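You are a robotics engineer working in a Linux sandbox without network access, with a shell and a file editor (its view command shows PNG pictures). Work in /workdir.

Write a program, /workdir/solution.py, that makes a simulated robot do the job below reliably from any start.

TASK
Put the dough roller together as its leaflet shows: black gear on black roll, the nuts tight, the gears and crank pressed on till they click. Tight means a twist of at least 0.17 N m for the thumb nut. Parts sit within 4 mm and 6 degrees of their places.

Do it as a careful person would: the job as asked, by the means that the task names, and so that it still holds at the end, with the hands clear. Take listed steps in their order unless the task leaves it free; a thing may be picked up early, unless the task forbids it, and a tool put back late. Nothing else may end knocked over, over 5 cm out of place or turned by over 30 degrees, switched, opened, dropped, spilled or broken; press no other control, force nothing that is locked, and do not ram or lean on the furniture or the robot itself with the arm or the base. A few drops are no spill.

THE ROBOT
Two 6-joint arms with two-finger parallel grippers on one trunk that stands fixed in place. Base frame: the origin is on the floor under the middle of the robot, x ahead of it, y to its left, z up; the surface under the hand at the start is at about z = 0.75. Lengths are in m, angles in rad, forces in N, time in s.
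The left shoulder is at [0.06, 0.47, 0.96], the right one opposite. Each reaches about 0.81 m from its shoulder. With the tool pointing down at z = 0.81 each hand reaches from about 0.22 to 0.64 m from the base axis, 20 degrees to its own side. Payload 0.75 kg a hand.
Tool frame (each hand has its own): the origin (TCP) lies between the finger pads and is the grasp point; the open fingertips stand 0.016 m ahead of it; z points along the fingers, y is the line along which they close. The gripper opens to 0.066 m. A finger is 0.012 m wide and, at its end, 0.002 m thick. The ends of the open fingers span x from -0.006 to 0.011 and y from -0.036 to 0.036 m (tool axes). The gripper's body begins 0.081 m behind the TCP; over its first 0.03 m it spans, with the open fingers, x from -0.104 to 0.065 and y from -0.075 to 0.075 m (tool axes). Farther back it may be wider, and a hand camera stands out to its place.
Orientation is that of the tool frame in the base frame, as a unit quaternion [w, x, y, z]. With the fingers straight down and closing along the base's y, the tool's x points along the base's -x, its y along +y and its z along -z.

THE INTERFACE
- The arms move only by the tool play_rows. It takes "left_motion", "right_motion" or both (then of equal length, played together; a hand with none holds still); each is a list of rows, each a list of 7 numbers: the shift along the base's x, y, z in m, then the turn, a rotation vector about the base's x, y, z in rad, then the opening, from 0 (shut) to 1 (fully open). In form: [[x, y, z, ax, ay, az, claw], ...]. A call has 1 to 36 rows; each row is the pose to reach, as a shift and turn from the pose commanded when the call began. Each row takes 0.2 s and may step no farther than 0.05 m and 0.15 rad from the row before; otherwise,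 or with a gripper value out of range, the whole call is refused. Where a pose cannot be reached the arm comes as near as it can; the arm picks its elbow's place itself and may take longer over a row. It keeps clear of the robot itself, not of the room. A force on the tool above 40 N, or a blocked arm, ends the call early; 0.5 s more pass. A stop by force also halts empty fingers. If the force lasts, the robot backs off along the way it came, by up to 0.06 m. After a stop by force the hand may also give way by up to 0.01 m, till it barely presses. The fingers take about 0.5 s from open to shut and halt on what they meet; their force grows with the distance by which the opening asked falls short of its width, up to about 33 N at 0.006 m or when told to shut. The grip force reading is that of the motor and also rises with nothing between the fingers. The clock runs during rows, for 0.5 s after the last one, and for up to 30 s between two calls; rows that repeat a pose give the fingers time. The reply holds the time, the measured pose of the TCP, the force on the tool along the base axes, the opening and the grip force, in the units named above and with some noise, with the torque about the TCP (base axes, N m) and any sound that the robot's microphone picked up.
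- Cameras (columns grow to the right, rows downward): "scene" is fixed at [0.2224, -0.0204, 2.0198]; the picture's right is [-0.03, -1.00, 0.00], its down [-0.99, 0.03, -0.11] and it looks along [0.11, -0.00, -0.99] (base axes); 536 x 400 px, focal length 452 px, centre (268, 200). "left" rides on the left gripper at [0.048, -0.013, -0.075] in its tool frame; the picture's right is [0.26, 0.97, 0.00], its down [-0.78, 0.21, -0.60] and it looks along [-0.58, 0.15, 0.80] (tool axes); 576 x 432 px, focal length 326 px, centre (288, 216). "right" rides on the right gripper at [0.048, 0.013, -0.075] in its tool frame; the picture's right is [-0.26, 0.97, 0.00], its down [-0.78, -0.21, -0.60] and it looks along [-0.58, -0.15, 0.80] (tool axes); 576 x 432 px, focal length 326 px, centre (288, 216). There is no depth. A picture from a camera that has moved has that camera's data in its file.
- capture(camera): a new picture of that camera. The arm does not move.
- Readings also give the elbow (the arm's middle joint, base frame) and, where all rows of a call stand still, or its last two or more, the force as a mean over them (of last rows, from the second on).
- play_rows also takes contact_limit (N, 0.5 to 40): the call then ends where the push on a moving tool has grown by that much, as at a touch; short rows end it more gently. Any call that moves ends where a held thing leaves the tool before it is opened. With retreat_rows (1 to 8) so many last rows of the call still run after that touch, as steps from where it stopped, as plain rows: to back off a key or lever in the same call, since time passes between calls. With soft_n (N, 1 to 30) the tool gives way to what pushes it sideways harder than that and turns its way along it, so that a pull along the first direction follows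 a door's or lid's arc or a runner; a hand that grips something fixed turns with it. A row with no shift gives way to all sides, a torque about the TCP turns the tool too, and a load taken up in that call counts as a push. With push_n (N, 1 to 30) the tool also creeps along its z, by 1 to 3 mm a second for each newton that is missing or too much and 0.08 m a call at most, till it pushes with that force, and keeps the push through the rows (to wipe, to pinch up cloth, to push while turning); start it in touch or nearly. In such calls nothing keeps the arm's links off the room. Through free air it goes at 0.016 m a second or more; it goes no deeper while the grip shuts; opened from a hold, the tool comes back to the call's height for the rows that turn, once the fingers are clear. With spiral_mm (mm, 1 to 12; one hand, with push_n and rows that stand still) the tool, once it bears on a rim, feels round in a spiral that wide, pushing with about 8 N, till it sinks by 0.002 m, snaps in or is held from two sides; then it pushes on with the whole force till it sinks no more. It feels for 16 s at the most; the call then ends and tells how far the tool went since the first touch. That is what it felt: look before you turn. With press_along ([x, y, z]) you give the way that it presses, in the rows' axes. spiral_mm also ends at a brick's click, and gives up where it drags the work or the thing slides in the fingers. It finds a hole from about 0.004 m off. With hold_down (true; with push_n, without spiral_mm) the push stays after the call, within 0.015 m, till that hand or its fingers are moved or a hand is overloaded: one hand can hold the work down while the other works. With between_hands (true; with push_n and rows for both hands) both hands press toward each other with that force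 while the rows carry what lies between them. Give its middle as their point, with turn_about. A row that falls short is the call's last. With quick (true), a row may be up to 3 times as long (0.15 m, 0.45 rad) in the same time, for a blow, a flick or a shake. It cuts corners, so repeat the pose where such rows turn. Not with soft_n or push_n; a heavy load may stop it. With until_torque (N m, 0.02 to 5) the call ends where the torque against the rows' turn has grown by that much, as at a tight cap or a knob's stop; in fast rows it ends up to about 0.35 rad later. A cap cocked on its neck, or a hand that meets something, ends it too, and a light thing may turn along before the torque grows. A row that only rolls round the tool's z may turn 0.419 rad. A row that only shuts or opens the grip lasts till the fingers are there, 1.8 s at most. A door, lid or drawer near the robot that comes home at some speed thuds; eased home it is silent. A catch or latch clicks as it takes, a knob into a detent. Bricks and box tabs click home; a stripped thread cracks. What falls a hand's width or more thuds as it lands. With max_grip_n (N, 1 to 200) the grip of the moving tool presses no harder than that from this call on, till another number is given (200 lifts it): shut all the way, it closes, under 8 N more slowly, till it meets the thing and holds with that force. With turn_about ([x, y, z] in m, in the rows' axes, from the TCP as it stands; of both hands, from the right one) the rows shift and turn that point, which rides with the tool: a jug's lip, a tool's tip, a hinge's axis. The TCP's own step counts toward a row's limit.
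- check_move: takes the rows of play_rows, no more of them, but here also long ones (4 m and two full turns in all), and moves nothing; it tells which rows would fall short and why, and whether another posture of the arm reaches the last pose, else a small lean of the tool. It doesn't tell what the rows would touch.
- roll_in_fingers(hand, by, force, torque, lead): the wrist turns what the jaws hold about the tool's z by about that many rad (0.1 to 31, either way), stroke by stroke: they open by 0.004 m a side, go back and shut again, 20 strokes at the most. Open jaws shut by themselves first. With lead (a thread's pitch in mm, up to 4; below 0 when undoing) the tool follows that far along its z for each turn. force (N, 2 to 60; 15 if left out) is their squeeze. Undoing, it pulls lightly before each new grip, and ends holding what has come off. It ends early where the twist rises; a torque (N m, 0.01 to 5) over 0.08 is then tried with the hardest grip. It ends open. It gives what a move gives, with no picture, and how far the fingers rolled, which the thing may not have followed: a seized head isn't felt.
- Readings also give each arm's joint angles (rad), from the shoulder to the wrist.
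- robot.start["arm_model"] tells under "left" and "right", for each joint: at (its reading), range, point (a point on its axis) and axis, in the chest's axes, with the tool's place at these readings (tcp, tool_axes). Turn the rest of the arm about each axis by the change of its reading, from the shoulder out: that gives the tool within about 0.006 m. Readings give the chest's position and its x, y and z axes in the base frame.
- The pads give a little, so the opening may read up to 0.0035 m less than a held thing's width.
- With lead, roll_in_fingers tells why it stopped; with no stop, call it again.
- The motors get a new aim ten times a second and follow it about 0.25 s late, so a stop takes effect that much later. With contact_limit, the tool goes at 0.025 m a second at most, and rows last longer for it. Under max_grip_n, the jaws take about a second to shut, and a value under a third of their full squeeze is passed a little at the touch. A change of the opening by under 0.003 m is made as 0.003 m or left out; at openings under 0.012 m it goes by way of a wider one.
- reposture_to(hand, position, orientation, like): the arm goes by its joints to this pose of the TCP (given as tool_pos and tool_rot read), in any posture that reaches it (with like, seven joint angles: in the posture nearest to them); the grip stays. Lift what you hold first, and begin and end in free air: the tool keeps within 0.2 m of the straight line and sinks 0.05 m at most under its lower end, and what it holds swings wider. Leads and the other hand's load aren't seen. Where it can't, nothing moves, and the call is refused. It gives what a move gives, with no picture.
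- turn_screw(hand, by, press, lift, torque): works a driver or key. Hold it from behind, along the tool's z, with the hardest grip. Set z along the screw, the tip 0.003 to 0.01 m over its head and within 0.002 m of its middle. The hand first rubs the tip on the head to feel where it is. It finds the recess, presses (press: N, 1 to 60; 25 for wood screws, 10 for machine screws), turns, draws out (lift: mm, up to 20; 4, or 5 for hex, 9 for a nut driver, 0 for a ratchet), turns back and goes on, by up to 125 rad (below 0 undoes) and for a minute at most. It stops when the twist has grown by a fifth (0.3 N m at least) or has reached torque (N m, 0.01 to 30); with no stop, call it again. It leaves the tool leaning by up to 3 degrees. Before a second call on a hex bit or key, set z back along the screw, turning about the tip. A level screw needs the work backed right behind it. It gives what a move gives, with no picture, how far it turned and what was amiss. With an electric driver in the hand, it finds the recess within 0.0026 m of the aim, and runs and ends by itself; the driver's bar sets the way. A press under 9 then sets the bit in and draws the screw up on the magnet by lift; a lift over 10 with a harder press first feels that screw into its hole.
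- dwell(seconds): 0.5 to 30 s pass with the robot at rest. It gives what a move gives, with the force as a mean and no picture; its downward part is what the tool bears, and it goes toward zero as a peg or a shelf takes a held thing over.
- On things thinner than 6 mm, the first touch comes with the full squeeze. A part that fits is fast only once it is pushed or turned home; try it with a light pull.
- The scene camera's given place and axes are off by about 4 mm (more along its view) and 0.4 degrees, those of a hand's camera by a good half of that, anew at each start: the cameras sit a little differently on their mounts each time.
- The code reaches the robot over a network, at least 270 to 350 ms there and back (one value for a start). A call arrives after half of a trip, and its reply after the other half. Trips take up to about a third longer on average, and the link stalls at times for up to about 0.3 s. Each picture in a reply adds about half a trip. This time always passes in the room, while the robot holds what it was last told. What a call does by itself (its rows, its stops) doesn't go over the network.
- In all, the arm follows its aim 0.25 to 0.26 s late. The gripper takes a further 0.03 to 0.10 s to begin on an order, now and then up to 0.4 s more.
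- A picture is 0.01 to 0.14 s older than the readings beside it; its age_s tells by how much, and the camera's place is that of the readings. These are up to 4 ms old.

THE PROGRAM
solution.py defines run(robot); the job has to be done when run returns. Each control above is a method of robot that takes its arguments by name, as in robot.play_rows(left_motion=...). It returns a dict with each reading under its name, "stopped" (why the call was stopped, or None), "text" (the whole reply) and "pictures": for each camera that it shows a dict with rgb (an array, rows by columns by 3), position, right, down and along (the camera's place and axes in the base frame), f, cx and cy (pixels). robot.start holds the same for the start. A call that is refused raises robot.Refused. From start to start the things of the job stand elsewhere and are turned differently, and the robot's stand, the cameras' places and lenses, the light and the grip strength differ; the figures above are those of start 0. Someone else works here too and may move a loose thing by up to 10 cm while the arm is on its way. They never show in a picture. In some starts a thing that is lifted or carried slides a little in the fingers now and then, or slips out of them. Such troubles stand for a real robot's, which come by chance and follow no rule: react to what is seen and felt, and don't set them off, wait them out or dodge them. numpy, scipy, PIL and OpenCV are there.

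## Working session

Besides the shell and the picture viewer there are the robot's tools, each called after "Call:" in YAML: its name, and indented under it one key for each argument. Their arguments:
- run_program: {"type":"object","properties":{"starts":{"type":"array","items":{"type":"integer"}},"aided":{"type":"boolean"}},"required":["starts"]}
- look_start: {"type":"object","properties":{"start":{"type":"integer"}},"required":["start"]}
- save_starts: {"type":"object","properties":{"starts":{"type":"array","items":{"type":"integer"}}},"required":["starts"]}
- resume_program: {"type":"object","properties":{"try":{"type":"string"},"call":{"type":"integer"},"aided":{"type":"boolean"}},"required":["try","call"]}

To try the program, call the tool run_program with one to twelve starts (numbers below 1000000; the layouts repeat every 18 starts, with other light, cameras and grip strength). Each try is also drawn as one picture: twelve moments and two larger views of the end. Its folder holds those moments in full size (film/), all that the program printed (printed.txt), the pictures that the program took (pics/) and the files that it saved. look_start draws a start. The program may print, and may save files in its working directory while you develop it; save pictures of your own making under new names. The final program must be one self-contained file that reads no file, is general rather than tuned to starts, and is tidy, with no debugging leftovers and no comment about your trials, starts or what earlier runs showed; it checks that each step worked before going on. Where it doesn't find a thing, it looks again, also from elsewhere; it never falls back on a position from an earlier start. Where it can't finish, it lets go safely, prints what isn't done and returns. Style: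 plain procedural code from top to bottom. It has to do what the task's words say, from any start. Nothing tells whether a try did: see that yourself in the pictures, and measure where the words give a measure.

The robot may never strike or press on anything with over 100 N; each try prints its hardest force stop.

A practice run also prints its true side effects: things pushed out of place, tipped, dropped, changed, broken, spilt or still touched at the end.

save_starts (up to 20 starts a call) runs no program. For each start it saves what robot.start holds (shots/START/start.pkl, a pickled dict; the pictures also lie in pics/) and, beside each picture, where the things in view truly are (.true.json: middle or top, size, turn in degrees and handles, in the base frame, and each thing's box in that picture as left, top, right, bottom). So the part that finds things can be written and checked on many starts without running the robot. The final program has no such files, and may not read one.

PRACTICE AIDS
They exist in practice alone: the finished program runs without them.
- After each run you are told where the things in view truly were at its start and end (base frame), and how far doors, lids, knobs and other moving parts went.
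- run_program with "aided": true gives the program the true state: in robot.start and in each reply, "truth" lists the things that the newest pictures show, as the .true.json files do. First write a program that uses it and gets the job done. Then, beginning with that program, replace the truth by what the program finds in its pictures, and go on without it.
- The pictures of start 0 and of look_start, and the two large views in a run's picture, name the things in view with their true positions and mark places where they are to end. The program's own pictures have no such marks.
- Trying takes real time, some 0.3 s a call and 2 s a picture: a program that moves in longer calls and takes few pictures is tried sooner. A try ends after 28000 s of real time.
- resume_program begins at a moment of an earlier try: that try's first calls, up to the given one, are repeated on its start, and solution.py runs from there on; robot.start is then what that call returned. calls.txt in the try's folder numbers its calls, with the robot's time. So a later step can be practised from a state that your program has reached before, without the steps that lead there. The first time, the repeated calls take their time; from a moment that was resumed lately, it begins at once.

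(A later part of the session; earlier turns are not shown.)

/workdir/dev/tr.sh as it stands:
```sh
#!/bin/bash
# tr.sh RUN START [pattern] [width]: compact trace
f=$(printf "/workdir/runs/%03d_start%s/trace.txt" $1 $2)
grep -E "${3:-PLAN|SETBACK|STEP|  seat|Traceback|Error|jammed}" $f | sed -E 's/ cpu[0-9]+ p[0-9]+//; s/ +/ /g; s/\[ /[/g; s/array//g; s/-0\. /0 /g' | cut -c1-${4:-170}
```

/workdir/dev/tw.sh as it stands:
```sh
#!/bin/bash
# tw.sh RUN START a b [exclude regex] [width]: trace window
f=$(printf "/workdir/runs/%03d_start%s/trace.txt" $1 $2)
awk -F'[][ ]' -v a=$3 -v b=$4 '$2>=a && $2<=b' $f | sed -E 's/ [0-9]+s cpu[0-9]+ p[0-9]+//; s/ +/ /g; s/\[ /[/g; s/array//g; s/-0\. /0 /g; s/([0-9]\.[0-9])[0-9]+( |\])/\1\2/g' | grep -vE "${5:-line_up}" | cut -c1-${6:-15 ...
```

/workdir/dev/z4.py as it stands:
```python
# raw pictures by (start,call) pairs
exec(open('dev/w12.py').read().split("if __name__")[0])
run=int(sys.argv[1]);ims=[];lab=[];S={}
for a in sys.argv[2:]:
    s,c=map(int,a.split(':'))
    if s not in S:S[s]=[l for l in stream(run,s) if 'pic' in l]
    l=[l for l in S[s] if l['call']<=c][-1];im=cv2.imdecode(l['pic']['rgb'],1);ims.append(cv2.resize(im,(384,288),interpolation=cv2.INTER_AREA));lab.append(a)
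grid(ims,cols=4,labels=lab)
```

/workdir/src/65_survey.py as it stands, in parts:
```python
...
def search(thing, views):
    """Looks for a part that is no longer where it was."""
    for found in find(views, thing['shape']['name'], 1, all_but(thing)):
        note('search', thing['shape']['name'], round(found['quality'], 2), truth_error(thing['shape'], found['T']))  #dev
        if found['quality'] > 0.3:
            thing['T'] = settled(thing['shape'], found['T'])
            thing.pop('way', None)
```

```bash
cd /workdir && cat > dev/n9.py <<'EOF'
import sys,re,glob
import numpy as np
for run in sys.argv[1:]:
  for f in sorted(glob.glob(f'runs/{int(run):03d}_start*/trace.txt')):
    out=[];cur=None
    for l in open(f):
        l=re.sub(r'^\[(\d+) .*?\] ',r'\1 ',l,1)
        m=re.search(r'PLAN nut \S+ (left|right).*\[ *(-?[\d.]+) +(-?[\d.]+) *\]$',l)
        if m: cur=dict(h=m[1][0],p=np.array([float(m[2]),float(m[3])]),s='',tw=[],n=0)
        if not cur: continue
        m=re.search(r'grip (\S+) of',l)
        if m: cur['s']+=f'w{m[1]} '
        m=re.search(r'stroke (\S+) (True|False) \[(.*?)\]',l)
        if m:
            p=np.array([float(x) for x in m[3].split()]);cur['n']+=1
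            if m[2]=='True' : cur['s']+=f"| {m[1]} d{np.hypot(*(p[:2]-cur['p'])):.1f} z{p[2]:.0f} tw ";cur['on']=1
            else: cur['on']=0
        m=re.search(r'twist (\S+)',l)
        if m and cur.get('on'): cur['s']+=f'{float(m[1])*100:.0f},'
        if 'STEP nut' in l or 'SETBACK' in l:
            if cur['n'] and (cur['h']=='l' or len(sys.argv)>9 or 'done' not in l or cur['s'].count('|')>1): print(f[5:16],cur['h'],cur['p'],cur['s'],l.strip()[:30])
            cur=None
EOF
python3 dev/n9.py 26 32 | cut -c1-200; grep -n "define('nut'" -A2 src/20_parts.py
```

```text
026_start20 l [-70.1 -44.1] w23.5 | 36.2 d0.5 z126 tw 30,37, 950 STEP nut done
026_start20 l [-70.1  44.1] w22.1 | 35.9 d5.7 z126 tw 33, 1100 STEP nut done
026_start21 l [-70.1  44.1] w22.1 | 36.1 d2.2 z124 tw 2,7,9,6,16,19,20,22,19,21,22,27,32, 1020 STEP nut done
026_start21 l [-70.1 -44.1] w22.3  1192 STEP nut done
026_start25 l [-70.1 -44.1] w22.2 | 35.8 d4.9 z127 tw 33, 823 STEP nut done
026_start25 l [-70.1  44.1] w23.9 | 36.1 d1.8 z125 tw 31, 979 STEP nut done
026_start26 l [-70.1 -44.1] w22.2 | 39.7 d1.3 z127 tw 24,32, 776 STEP nut done
026_start26 l [-70.1  44.1] w23.9 | 37.4 d1.1 z126 tw 23,34, 935 STEP nut done
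026_start27 l [-70.1  44.1] w22.2 | 36.2 d1.2 z126 tw 31, 804 STEP nut done
026_start27 l [-70.1 -44.1] w22.2  952 STEP nut done
026_start29 l [-70.1 -44.1] w22.3 | 35.9 d2.2 z128 tw 36, 835 STEP nut done
026_start29 l [-70.1  44.1] w22.3 | 35.3 d6.8 z128 tw 36, 1265 STEP nut done
026_start30 l [-70.1 -44.1] w22.2 | 37.4 d9.5 z125 tw 15,17,-0,21,23,26,1, 789 STEP nut done
026_start30 l [-70.1  44.1] w23.8 | 36.0 d0.5 z126 tw 27,34, 948 STEP nut done
026_start31 l [-70.1 -44.1] w22.4 | 35.8 d1.0 z126 tw 39, 1070 STEP nut done
026_start31 l [-70.1  44.1] w22.1 | 36.0 d4.0 z125 tw 36, 1238 STEP nut done
026_start34 l [-70.1 -44.1] w22.6 | 35.8 d2.0 z128 tw 37, 921 STEP nut done
026_start34 l [-70.1  44.1] w24.1 | 37.0 d6.7 z126 tw 5,9,5,17,10,| 37.1 d0.5 z127 tw 36, 1085 STEP nut done
026_start36 l [-70.1 -44.1] w23.4 | 36.1 d1.7 z126 tw 29,33, 1089 STEP nut done
026_start36 l [-70.1  44.1] w22.3 | 35.7 d4.6 z123 tw 41, 1254 STEP nut done
032_start38 l [-70.1 -44.1] w22.2 | 35.8 d5.5 z124 tw 26,2,4,9,18,18,21,31, 886 STEP nut done
032_start38 l [-70.1  44.1] w22.2 | 35.8 d5.6 z125 tw 27,-7,4,3,9, 1036 STEP nut done
032_start40 l [-70.1 -44.1] w23.8 | 37.1 d1.4 z127 tw 33, 884 STEP nut done
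032_start40 l [-70.1  44.1] w22.1 | 36.3 d6.3 z127 tw 8,7,18,24,20,14,28,7, 1041 SETBACK stopped: stopped 
032_start41 l [-70.1 -44.1] w22.2 | 36.8 d1.1 z125 tw 30, 782 STEP nut done
032_start41 l [-70.1  44.1] w22.2 | 35.4 d6.4 z125 tw 24,-10,-3,7,6,| 35.5 d7.0 z126 tw -5,2,3,15,24,29,-2, 972 SETBACK stopped: stopped i
032_start42 l [-70.1 -44.1] w22.2 | 36.1 d3.7 z124 tw 32, 824 STEP nut done
032_start42 l [-70.1  44.1] w23.8 | 36.0 d0.2 z128 tw 36, 995 STEP nut done
032_start43 l [-70.1 -44.1] w23.1 | 35.9 d1.2 z124 tw 37, 820 STEP nut done
032_start43 l [-70.1  44.1] w23.8 | 40.5 d5.7 z125 tw 28,36, 976 STEP nut done
032_start44 l [-70.1 -44.1] w22.4 | 36.4 d5.7 z126 tw 21,-11,-11,-3,1,| 37.5 d12.9 z127 tw 5,9,-2,-0,-0,| 37.9 d1.9 z127 tw 26,29,33, 814 STEP nut done
032_start44 l [-70.1  44.1] w23.7 | 37.2 d1.1 z128 tw 31, 966 STEP nut done
032_start45 l [-70.1  44.1] w22.6 | 35.5 d2.0 z128 tw 37, 831 STEP nut done
032_start45 l [-70.1 -44.1] w22.3  984 STEP nut done
032_start47 l [-70.1 -44.1] w22.2 | 36.5 d0.8 z125 tw 28,35, 916 STEP nut done
032_start47 l [-70.1  44.1] w22.2 | 35.9 d6.6 z125 tw 27,-7,2,5,13,22,22,29,17,41, 1084 STEP nut done
032_start48 l [-70.1 -44.1] w23.8 | 37.4 d1.2 z125 tw 33, 768 STEP nut done
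032_start48 l [-70.1  44.1] w22.2 | 35.6 d0.5 z128 tw 35, 930 STEP nut done
032_start54 r [ 70.1 -44.1] w23.7  641 STEP nut NOT DONE
032_start63 l [-70.1  44.1] w23.8 | 39.3 d2.3 z130 tw 38, 932 STEP nut done
032_start63 l [-70.1 -44.1] w22.1 | 36.2 d8.0 z126 tw 9,14,2,10,15,35, 1081 STEP nut done
032_start66 l [-70.1 -44.1] w24.0 | 35.9 d0.4 z124 tw 30,25,33, 777 STEP nut done
032_start66 l [-70.1  44.1] w23.2 | 39.2 d1.7 z130 tw 34, 935 STEP nut done
52:    define('nut', [rod(2, 11.9, 5, 17, sides=8), rod(2, 8, 0, 5)], 'black', 1, holes=[(2, 3.3, 17, (0, 0), 1), (2, 3.3, 0, (0, 0), -1)],
53-           rests=(EZ, EX, -EZ, (5, 0, 4.2)), tilts=(20,), yaw_step=15, round_about=EZ)
54-
  l=re.sub(r'^\[(\d+) .*?\] ',r'\1 ',l,1)
```

```bash
cd /workdir && dev/tw.sh 32 40 1112 1230 'line_up|frame' 250 | cut -c1-170 | head -32; echo; dev/tw.sh 32 41 1048 1085 'line_up|frame' 250 | cut -c1-170 | head -14; python3 dev/z4.py 32 40:1120 40:1130 40:1140 40:1150 40:1160 40:1165 41:1060 41:1070
```

```text
[1112] STEP black gear done
[1116] inspect white gear 0.2 at [451. -457. 771.] up [0.1 -0.1 0.9] err [10. -81. 1.] tilt 180
[1125] search white gear 0.5 at [445. -376. 768.] up [-0.9 0.3 0.0] err [4. 0 -2.] tilt 180
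[1129] inspect white gear 0.5 at [445. -374. 769.] up [-1. 0. 0.] err [4. 2. -1.] tilt 180
[1131] inspect white gear 0.5 at [445. -375. 769.] up [-1. -0.0 0. ] err [4. 1. -1.] tilt 180
[1131] PLAN white gear 5.4 right [6. 0. 0.] [0.6 -0.3 -0.7] [-0.3 0.6 -0.7] None
[1133] sight 0.4 150 [1.1 -0.6 -0.3]
[1135] sight 0.4 169 [1.1 -0.6 -0.6]
[1140] at grasp [0.0 -0.0 -0.3 ] 
[1141] grip 28.1 of 34.0
[1144] SETBACK the fingers missed the white gear
[1148] inspect white gear 0.5 at [446. -374. 769.] up [-1. 0. -0.] err [5. 1. -1.] tilt 180
[1150] inspect white gear 0.5 at [446. -373. 769.] up [-1. 0 -0.0] err [5. 2. -1.] tilt 180
[1150] PLAN white gear 5.5 right [6. 0. 0.] [0.5 -0.3 -0.7] [0. 0.7 -0.7] None
[1154] sight 0.5 170 [0.9 -1.0 -0.6]
[1156] sight 0.5 183 [0.6 -1.0 -0.4 ]
[1162] at grasp [1.4 1.1 1.0] 
[1163] grip 28.2 of 34.0
[1166] SETBACK the fingers missed the white gear
[1170] inspect white gear 0.5 at [447. -373. 769.] up [-1. -0.0 0.0] err [5. 1. -1.] tilt 180
[1172] inspect white gear 0.5 at [447. -372. 769.] up [-1. 0 -0.0] err [5. 2. -1.] tilt 180
[1172] PLAN white gear 5.9 right [6. 0. 0.] [-0.2 -0.6 -0.7] [-0.3 0.6 -0.7] None
[1174] sight 0.4 155 [-0.8 -0.8 -0.5]
[1176] sight 0.4 171 [-1.0 -1.2 -0.3]
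[1182] at grasp [-0.0 0.2 0.1] 
[1183] grip 28.1 of 34.0
[1186] SETBACK the fingers missed the white gear
[1190] inspect white gear 0.5 at [446. -372. 769.] up [-1. 0 0.0] err [4. 1. -1.] tilt 180
[1192] inspect white gear 0.5 at [446. -372. 769.] up [-1. -0.0 0 ] err [4. 1. -1.] tilt 180
[1192] PLAN white gear 6.0 right [6. 0. 0.] [0.3 0.6 -0.7] [0. 0.7 -0.7] None
[1194] sight 0.5 172 [0.3 1.4 -0.5]
[1196] sight 0.5 188 [0.2 1.0 -0.2]

[1048] STEP black gear done
[1052] inspect white gear 0.6 at [522. -429. 774.] up [0.0 -0.0 1. ] err [-3. 3. -1.] tilt 87
[1052] PLAN white gear 0.5 right [20.3 0. 0. ] [0.2 0.5 -0.8] [0.7 0.5 -0.4] [87. -15.5]
[1054] sight 0.5 194 [-1.0 3.5 -1.2]
[1056] sight 0.4 222 [-0.8 3.4 -1.1]
[1060] at grasp [-0.5 0.8 -0.5] 
[1061] grip 0.0 of 20.7
[1064] SETBACK the fingers missed the white gear
[1068] inspect white gear 0.2 at [523. -415. 776.] up [-0.2 -0.1 0.9] err [16. -47. 6.] tilt 0
[1077] search white gear 0.6 at [503. -364. 762.] up [1. 0.0 0.0] err [-4. 4. -8.] tilt 0
[1081] inspect white gear 0.5 at [502. -365. 770.] up [1. 0. -0.] err [-5. 3. -0.] tilt 0
[1083] inspect white gear 0.5 at [502. -365. 769.] up [1. 0 0.] err [-5. 3. -1.] tilt 0
[1083] PLAN white gear 0.1 right [20.3 0. 0. ] [-0.0 0.2 -0.9] [0.2 0.9 -0.1] [87. -15.5]
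[1085] sight 0.5 185 [-0.5 -0.6 -1.7]
```

View /workdir/pics/m.png

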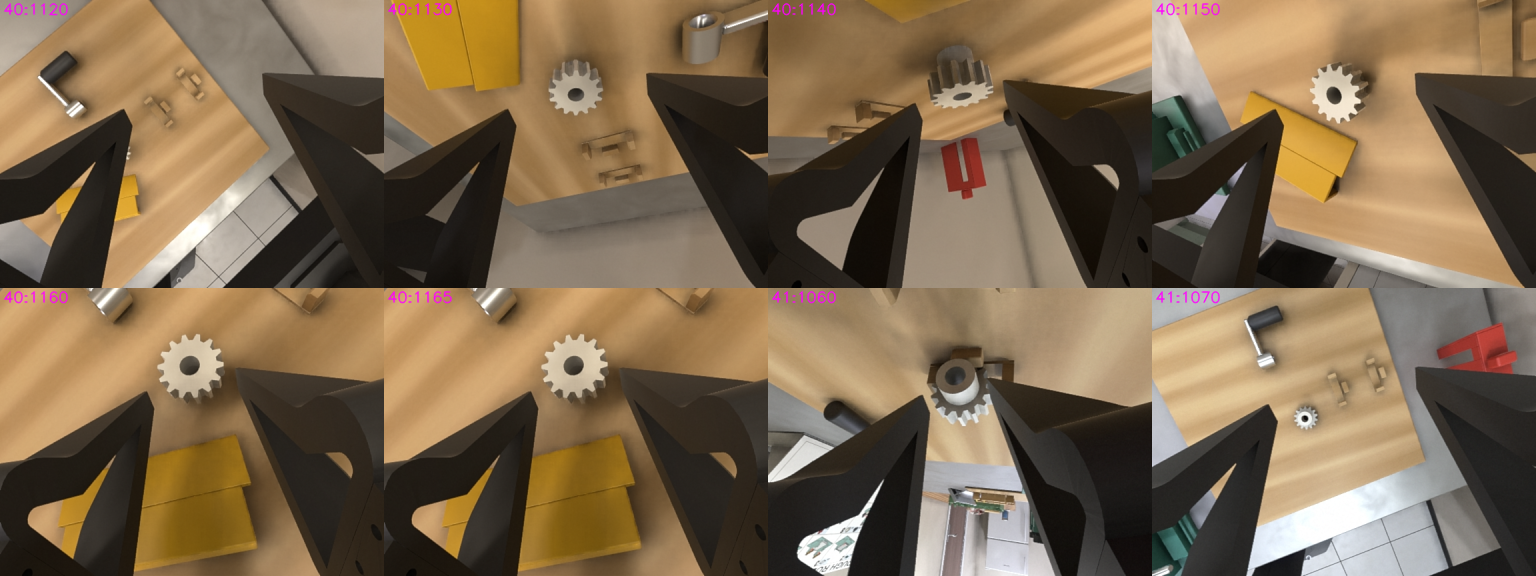

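```bash
cd /workdir && python3 - <<'EOF'
import re,glob,collections
D=collections.defaultdict(list)
for f in sorted(glob.glob('runs/0[23]*/trace.txt')):
    nm=None
    for l in open(f):
        m=re.search(r'(?:PLAN|inspect) (\w+(?: gear| roll)?)',l)
        if m: nm=m[1]
        m=re.search(r'grip (\S+) of (\S+)',l)
        if m: D[(nm,float(m[2]))].append(float(m[1]))
import numpy as np
for k in sorted(D,key=str):
    v=np.array(D[k]);w=k[1];ok=(v>max(w-5,.3*w))&(v<w+4)
    if len(v)>0 and k[0]: print(k,len(v),'ok range',(v[ok].min(),v[ok].max()) if ok.any() else None,'bad',sorted(v[~ok].tolist())[:12])
EOF
dev/tr.sh 32 54 'SETBACK|STEP|PUSH|FRAME' 110 | head -50 | awk '{printf "%s | ", $0} END {print ""}' | sed 's/ [0-9]*s\]/]/g'
```

```text
('bar', 12.0) 75 ok range (np.float64(12.8), np.float64(15.0)) bad []
('bar', 16.0) 1 ok range (np.float64(15.1), np.float64(15.1)) bad []
('bar', 24.8) 2 ok range (np.float64(24.9), np.float64(24.9)) bad []
('bar', 40.0) 15 ok range (np.float64(38.8), np.float64(39.1)) bad []
('black gear', 20.7) 43 ok range (np.float64(18.5), np.float64(24.0)) bad []
('black gear', 34.0) 1 ok range None bad [27.9]
('block', 23.0) 143 ok range (np.float64(22.6), np.float64(22.8)) bad []
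('block', 24.8) 52 ok range (np.float64(24.8), np.float64(25.0)) bad []
('block', 59.2) 2 ok range (np.float64(58.2), np.float64(58.3)) bad []
('chute', 2.5) 60 ok range (np.float64(2.0), np.float64(2.4)) bad []
('chute', 2.7) 6 ok range (np.float64(1.8), np.float64(1.9)) bad []
('chute', 24.8) 4 ok range (np.float64(24.8), np.float64(25.0)) bad []
('cover', 11.4) 20 ok range (np.float64(10.7), np.float64(11.0)) bad []
('cover', 15.7) 8 ok range (np.float64(14.2), np.float64(15.0)) bad []
('cover', 20.0) 40 ok range (np.float64(21.8), np.float64(22.0)) bad [27.6, 30.3, 30.3, 30.4, 30.4, 30.7]
('cover', 31.4) 4 ok range (np.float64(30.3), np.float64(30.4)) bad []
('crank', 19.2) 43 ok range (np.float64(18.1), np.float64(18.7)) bad []
('crank', 19.8) 4 ok range (np.float64(18.7), np.float64(18.9)) bad []
('crank', 4.5) 6 ok range (np.float64(4.8), np.float64(5.1)) bad []
('drive roll', 30.0) 42 ok range (np.float64(29.0), np.float64(29.4)) bad []
('guard', 24.8) 6 ok range (np.float64(24.8), np.float64(25.0)) bad []
('guard', 27.9) 6 ok range (np.float64(26.9), np.float64(27.0)) bad []
('guard', 4.0) 12 ok range (np.float64(2.6), np.float64(2.9)) bad []
('guard', 56.0) 6 ok range None bad [0.0, 0.0, 0.0, 0.0, 0.0, 0.0]
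('guard', 58.0) 17 ok range (np.float64(54.8), np.float64(56.0)) bad [0.0, 0.0, 0.0, 0.0, 0.0, 0.0, 12.6]
('guard', 60.8) 41 ok range (np.float64(57.9), np.float64(60.5)) bad [0.0, 0.0]
('idler roll', 30.0) 47 ok range (np.float64(29.0), np.float64(29.3)) bad []
('nut', 24.0) 263 ok range (np.float64(22.0), np.float64(24.1)) bad []
('nut', 24.8) 10 ok range (np.float64(24.8), np.float64(24.8)) bad []
('tray', 24.8) 20 ok range (np.float64(24.8), np.float64(25.0)) bad []
('tray', 4.2) 92 ok range (np.float64(1.9), np.float64(2.2)) bad []
('white gear', 20.7) 47 ok range (np.float64(18.4), np.float64(23.5)) bad [0.0, 0.0, 0.0, 27.2, 27.3]
('white gear', 34.0) 10 ok range None bad [27.7, 28.1, 28.1, 28.1, 28.1, 28.1, 28.1, 28.1, 28.2, 28.4]
[207] SETBACK the tray is not where it was | [305] STEP tray done | [345] STEP block done | [390] STEP block done | [427] STEP idler roll done | [468] STEP drive roll done | [512] STEP bar done | [562] STEP bar done | [641] STEP nut NOT DONE | [757] SETBACK the nut is not to be found | [871] SETBACK the nut is not to be found | [990] SETBACK the nut is not to be found | [1107] SETBACK the nut is not to be found | [1223] SETBACK the nut is not to be found | [1339] SETBACK the nut is not to be found | [1457] SETBACK the nut is not to be found | [1575] SETBACK the nut is not to be found | [1691] SETBACK the nut is not to be found | [1814] SETBACK the nut is not to be found | [1934] SETBACK the nut is not to be found | [2040] SETBACK the nut is not to be found | [2158] SETBACK the nut is not to be found | [2275] SETBACK the nut is not to be found | [2395] SETBACK the nut is not to be found | 
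```

```bash
cd /workdir && dev/tw.sh 32 54 563 700 'line_up|frame' 250 | cut -c1-210 | head -44; python3 dev/z4.py 32 54:590 54:600 54:610 54:620 54:630 54:636 54:641 54:650
```

```text
[567] inspect nut 0.7 at [508. -521. 757.] up [0 0. 1.] err [1. 2. -1.] tilt 0
[567] PLAN nut 0.1 right [0. 0. 11.] [0. 0 -1.] [0. 0. -1.] [70.1 -44.1]
[569] sight 0.6 143 [0.3 -0.8 -1.7]
[571] sight 0.6 161 [-0.6 -0.7 -1.3]
[574] at grasp [0.3 0.0 -0.1] 
[575] grip 23.7 of 24.0
[577] held 0.5 0.6 [132] 1 [0.7 -0.0 -0.0 0. 0.0 0. ] [1.2 0.0 0.3 -1.2 4.0 0 ] 23.7
[579] held 0.6 0.6 [136] 1 [-0.2 0.0 0.5 0. 0.0 0 ] [0.1 0.0 -1.2 0.7 -3.8 0.0] 23.7
[585] held 0.6 0.6 [138] 1 [-0.2 0.0 0.4 0. 0.0 0 ] [0.2 0.1 -1.3 0.7 -3.6 0.0] 23.7
[597] feel (-1.0 1.4 16.9) R(-0.3 3.3 17.2) (-0.6 3.2 17.1) R(0.3 5.7 17.4) (0.3 5.6 17.2) R(1.6 8.7 17.4) (3.3 7.4 14.2) (3.1 7.8 13.6)
[598] held 0.6 0.6 [138] 1 [-0.1 0.0 0.2 0 0.0 0 ] [0.0 -0.0 -1.1 0.9 -3.3 0.0] 23.7
[598] entry nut 0 13.8 seen (3.0 8.1 12.9) of 9.0
[600] held 0.6 0.6 [138] 1 [-0.1 0.0 0.2 0. 0.0 0 ] [0.2 0.0 -1.3 0.5 -3.2 0.0] 23.7
[607] held 0.6 0.6 [139] 1 [-0.2 0.0 0.3 0. 0.0 0 ] [0.1 0. -1.1 0.8 -3.2 0.0] 23.7
[607] second look 0.6 0.7 [24 48] [0.7 0.7] [0.0 0.6 -3.3 0.5 0.0 0 ] [-0.1 1.7 -3.2 6.5 -0.0 -0.0] at [357. -65. 877.] up [0.0 0. 1. ] err [-3. -1. -1.] tilt 4
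[608] held 0.6 0.6 [138] 1 [-0.2 0.0 0.3 0. 0.0 0 ] [0.1 -0.0 -1.2 0.9 -3.1 0. ] 23.7
[623] feel (-1.2 1.4 13.8) (-1.5 2.2 13.5) R(-1.5 4.0 14.2) (-1.6 3.5 13.7) R(-1.3 6.9 13.8) (-0.9 6.0 14.0) R(0.0 9.0 14.5) (1.8 8.7 13.2) (2.6 8.7 10.2) (2.4 8.7 10.1)
[624] held 0.6 0.6 [139] 1 [-0.2 0.0 0.1 0.0 0.0 0 ] [0.2 0.0 -1.5 0.9 -3.2 0.0] 23.7
[624] entry nut 1 10.4 seen (2.7 9.0 9.4) of 9.0
[626] stroke 1.1 False [71.3 -35.2 131.8] F [3.3, -1.8, 6.1] T [-0.16, 0.16, 0.0] w 0.0 g 17.7
[628] play_rows None heard: thud
[637] seat 0.1 0.1 [138 156] [0.5 1.8 -0.1 0. 0.0 0 ] truth (([158.7, -54.1, -92.5]), 0, None)
[641] seat 0.1 0.1 [137 157 107 148] [0.1 -0.0 0.3 0.0 -0.0 0 ] truth (([158.7, -54.1, -92.5]), 0, None)
[641] STEP nut NOT DONE
[645] inspect nut 0.3 at [364. -39. 823.] up [0.9 0.0 0.2] err [61. 185. 57.] tilt 0
[647] inspect nut 0.2 at [361. -41. 830.] up [0.9 0.1 -0.1 ] err [58. 183. 64.] tilt 0
[656] search nut 0.6 at [242. -227. 769.] up [0.8 0.2 0.5] err [-61. -3. 3.] tilt 0
[660] inspect nut 0.2 at [239. -234. 767.] up [1. -0.0 0.0] err [-64. -10. 1.] tilt 0
[688] search nut 0.5 at [765. -638. 763.] up [0.9 -0.0 -0.4] err [178. -238. -3.] tilt 0
[693] inspect nut 0.1 at [764. -628. 762.] up [0.6 -0.0 0.7] err [177. -228. -4.] tilt 0
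```

View /workdir/pics/m.png

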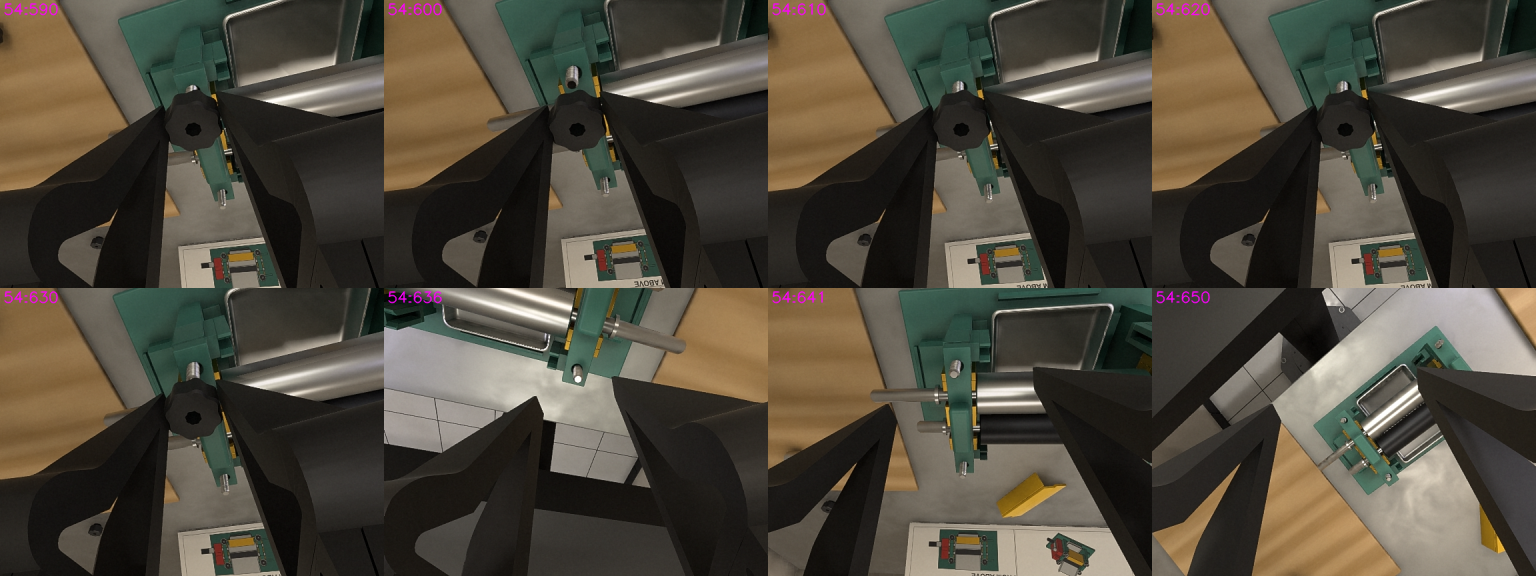

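```bash
cd /workdir && python3 - <<'EOF'
import re,glob,collections
import numpy as np
D=collections.defaultdict(list);R=collections.defaultdict(list)
for f in sorted(glob.glob('runs/02[56]*/trace.txt')+glob.glob('runs/032*/trace.txt')):
    last=None;feel=None
    for l in open(f):
        if ' feel ' in l: feel=re.findall(r'(R?)\((\S+) (\S+) (\S+)\)',l)
        m=re.search(r'entry (.*?) (\d) (\S+) seen \((\S+) (\S+) (\S+)\) of (\S+)',l)
        if m:
            nm=m[1];v=[float(x) for x in m.groups()[3:6]];ok=(float(m[3])+v[2])/2<float(m[7])+0.5*min(int(m[2])+1,3)
            if ok: D[nm].append((round(np.hypot(v[0],v[1]),1),f[5:16]))
            if feel:
                P=np.array([[float(x) for x in p[1:]] for p in feel]);k=[i for i,p in enumerate(feel) if p[0]]
                for n,i in enumerate(k[:3]):
                    if i+1<len(P) and i>0 and abs(P[i+1,2]-P[i-1,2])<1.2: R[n].append((np.hypot(*(P[i+1,:2]-P[k[0]-1,:2])),nm))
for k,v in D.items(): print(k,len(v),np.median([x[0] for x in v]),[f'{a}:{b}' for a,b in sorted(v)[-4:]])
for n,v in R.items(): print(n,len(v),np.percentile([x[0] for x in v],[25,50,75,90]).round(1))
EOF
ls runs/032_start54/film | tail -3; python3 dev/z4.py 32 54:645 54:647 54:652 54:654 54:668 54:672 54:676 54:680
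```

```text
tray 37 1.3 ['2.7:025_start35', '2.8:025_start20', '2.9:025_start18', '3.1:025_start31']
block 71 0.6 ['1.8:026_start34', '1.8:032_start44', '2.1:025_start27', '2.1:032_start38']
idler roll 34 1.4 ['2.8:026_start27', '3.4:032_start40', '4.3:032_start47', '5.7:025_start35']
drive roll 34 1.15 ['2.2:025_start19', '2.2:032_start42', '2.3:025_start20', '3.0:032_start54']
bar 69 0.9 ['1.6:026_start36', '1.7:025_start27', '1.7:026_start20', '1.8:026_start34']
nut 134 0.8 ['2.9:025_start28', '4.0:025_start19', '9.4:032_start54', '11.7:026_start25']
black gear 32 12.45 ['13.7:025_start27', '14.4:026_start29', '14.6:025_start25', '14.8:025_start32']
white gear 30 40.349999999999994 ['41.7:032_start43', '42.0:026_start27', '42.1:026_start29', '44.5:026_start31']
cover 32 1.45 ['3.1:025_start28', '3.1:026_start21', '3.2:026_start29', '3.3:032_start42']
crank 32 10.55 ['12.5:032_start41', '12.6:032_start38', '13.9:025_start25', '15.0:032_start42']
guard 27 1.7 ['2.5:025_start20', '2.5:025_start25', '3.8:026_start20', '8.7:026_start36']
chute 34 1.0 ['2.4:025_start24', '2.8:032_start48', '2.9:025_start20', '14.6:025_start25']
2 66 [0.8 1.4 2.1 3.8]
0 75 [0.4 0.8 1.3 1.8]
1 81 [0.6 1.1 1.5 2.6]
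09_5000s.png
10_5839s.png
11_6821s.png
```

View /workdir/pics/m.png

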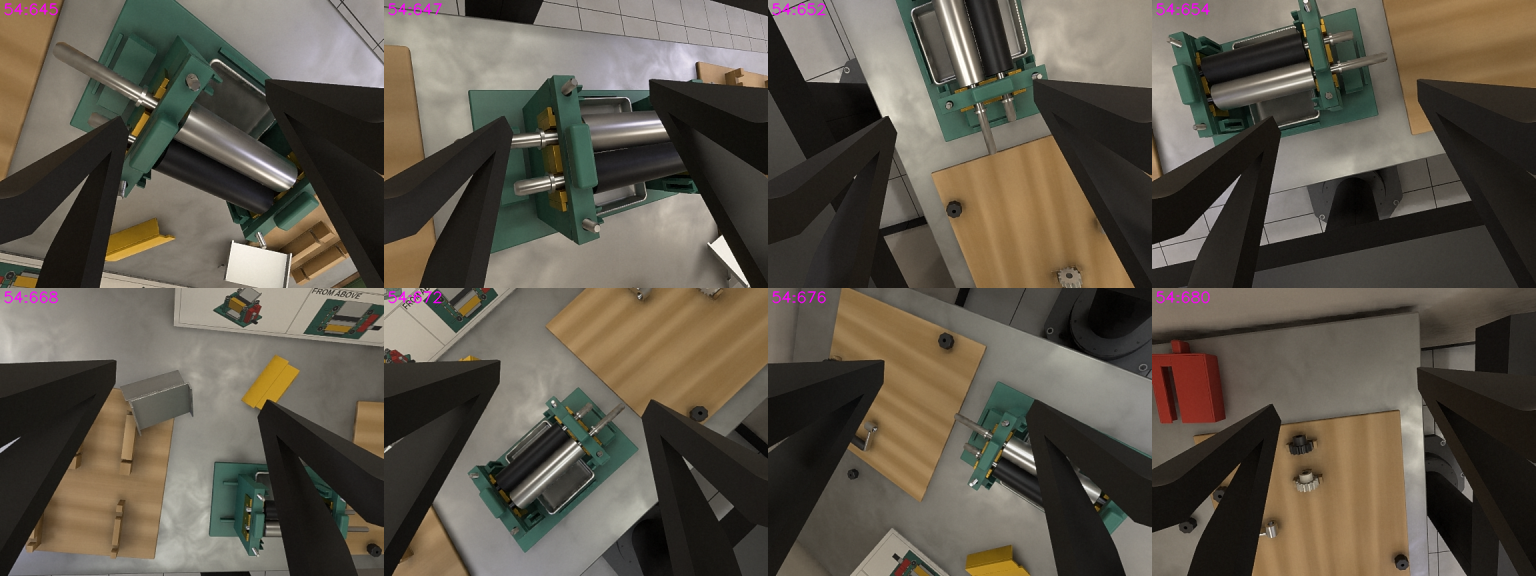

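```bash
cd /workdir && sed -n '/^def depth_outside/,/^def /p;/^def make_shape/,/^def /p' src/10_geom.py | head -70; grep -n "rub(\|spin(" src/*.py dev/full.py dev/hooks.py | cut -c1-150; cat dev/full.py
```

```text
def depth_outside(shape, points):
    """About how far points (in the shape's own axes) lie outside it; negative inside."""
    heights = points @ shape['planes'][:, :3].T - shape['planes'][:, 3]
    return np.maximum.reduceat(heights, shape['starts'], axis=1).min(1)


def make_shape(solids, spacing, holes=(), colours='steel'):
def make_shape(solids, spacing, holes=(), colours='steel'):
    """Planes, visible edge samples and surface samples of a union of solids.

    holes are (axis, radius, level, centre, facing): round openings that only show as outlines."""
    faces = [faces_of(s) for s in solids]
    colours = [colours] * len(solids) if isinstance(colours, str) else colours
    shape = dict(solids=solids, planes=np.vstack(faces), starts=np.cumsum([0] + [len(f) for f in faces[:-1]]))
    edges, skin = [], []
    for index, (solid, planes) in enumerate(zip(solids, faces)):
        n, corners = solid.shape[1], solid.reshape(-1, 3)
        for i in range(n):
            j = (i + 1) % n
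            for a, b, f, g in ((i, j, i, n), (n + i, n + j, i, n + 1), (j, n + j, i, j)):
                length = norm(corners[b] - corners[a]) / (spacing * MM)
                count = int(length + (i * 0.618) % 1)
                for t in (np.arange(count) + 0.5) / max(count, 1):
                    edges.append(np.r_[corners[a] + t * (corners[b] - corners[a]), unit(corners[b] - corners[a]),
                                       planes[f, :3], planes[g, :3], index, a, b, t])
            skin += [np.r_[p, planes[i, :3], index] for p in spread(corners[[i, j, n + j, n + i]], spacing)]
        for end in (0, 1):
            skin += [np.r_[p, planes[n + end, :3], index] for p in spread(solid[end], spacing)]
    edges, skin = np.array(edges), np.array(skin)
    u = edges[:, 6:9]
    v = np.cross(edges[:, 3:6], u)
    around = [edges[:, :3] + 0.3 * MM * (np.cos(a) * u + np.sin(a) * v) for a in (np.arange(24) + 0.3) * np.pi / 12]
    filled = np.sum([depth_outside(shape, p) < 0 for p in around], 0)
    smooth = np.sum(edges[:, 6:9] * edges[:, 9:12], 1) > 0.85
    keep = np.where(smooth, filled <= 12, (filled != 12) & (filled < 23))
    edges = np.c_[edges, np.where(smooth, 0, np.where(filled < 12, 1, 2))][keep]
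    for axis, radius, level, centre, facing in holes:
        rim = rod(axis, radius, level, level, centre, sides=max(10, int(9 * radius / spacing)))[0]
        for p, t in zip(rim, unit(np.roll(rim, -1, 0) - np.roll(rim, 1, 0))):
            edges = np.vstack([edges, np.r_[p, t, np.tile(np.eye(3)[axis] * facing, 2), -1, 0, 0, 0, 1]])
    skin = skin[depth_outside(shape, skin[:, :3] + 0.2 * MM * skin[:, 3:6]) > 0]
    corners = np.vstack([s.reshape(-1, 3) for s in solids])
    shape.update(edge=edges[:, :3], tangent=edges[:, 3:6], sides=edges[:, 6:12].reshape(-1, 2, 3), kind=edges[:, 16],
                 source=edges[:, 12:16], skin=skin[:, :3], normal=skin[:, 3:6], corners=corners,
                 colour=np.array(colours)[skin[:, 6].astype(int)], middle=(corners.min(0) + corners.max(0)) / 2)
    shape['radius'] = norm(corners - shape['middle']).max()
    return shape


def spread(polygon, spacing):
src/60_moving.py:199:def spin(arm, angle, **options):
src/80_fitting.py:141:def rub(arm, way, radius):
src/80_fitting.py:174:            rub(arm, way, radii.pop())
src/80_fitting.py:221:    rub(arm, way, 0.0025)
src/80_fitting.py:249:        reply = spin(arm, 0.06 if twists[-1] < 0.18 else 0.03)
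src/80_fitting.py:267:        stopped = spin(arm, max(WRIST_END - 0.6 - before, 0.01), until_torque=0.12)['stopped']
src/80_fitting.py:277:        spin(arm, -WRIST_END - arm['q'][5] * arm['side'])
def experiment(robot):
    if 'BLOB' not in globals(): get_ready()
    for name in dict.fromkeys(step['name'] for step in STEPS):
        steps = [step for step in STEPS if step['name'] == name]
        if not keep_trying(lambda: work_on([step for step in steps if not step['done']]), lambda: all(step['done'] for step in steps) or NOW['clock'] > 6500, 7 + 3 * len(steps)):
            note('GIVEN UP', name)
            if name in ('block', 'idler roll', 'drive roll', 'bar') or any(arm['held'] for arm in ARMS.values()): break
    for arm in ARMS.values(): park(arm)
    print('not done', [step['name'] for step in STEPS if not step['done']], round(NOW['clock']))
```

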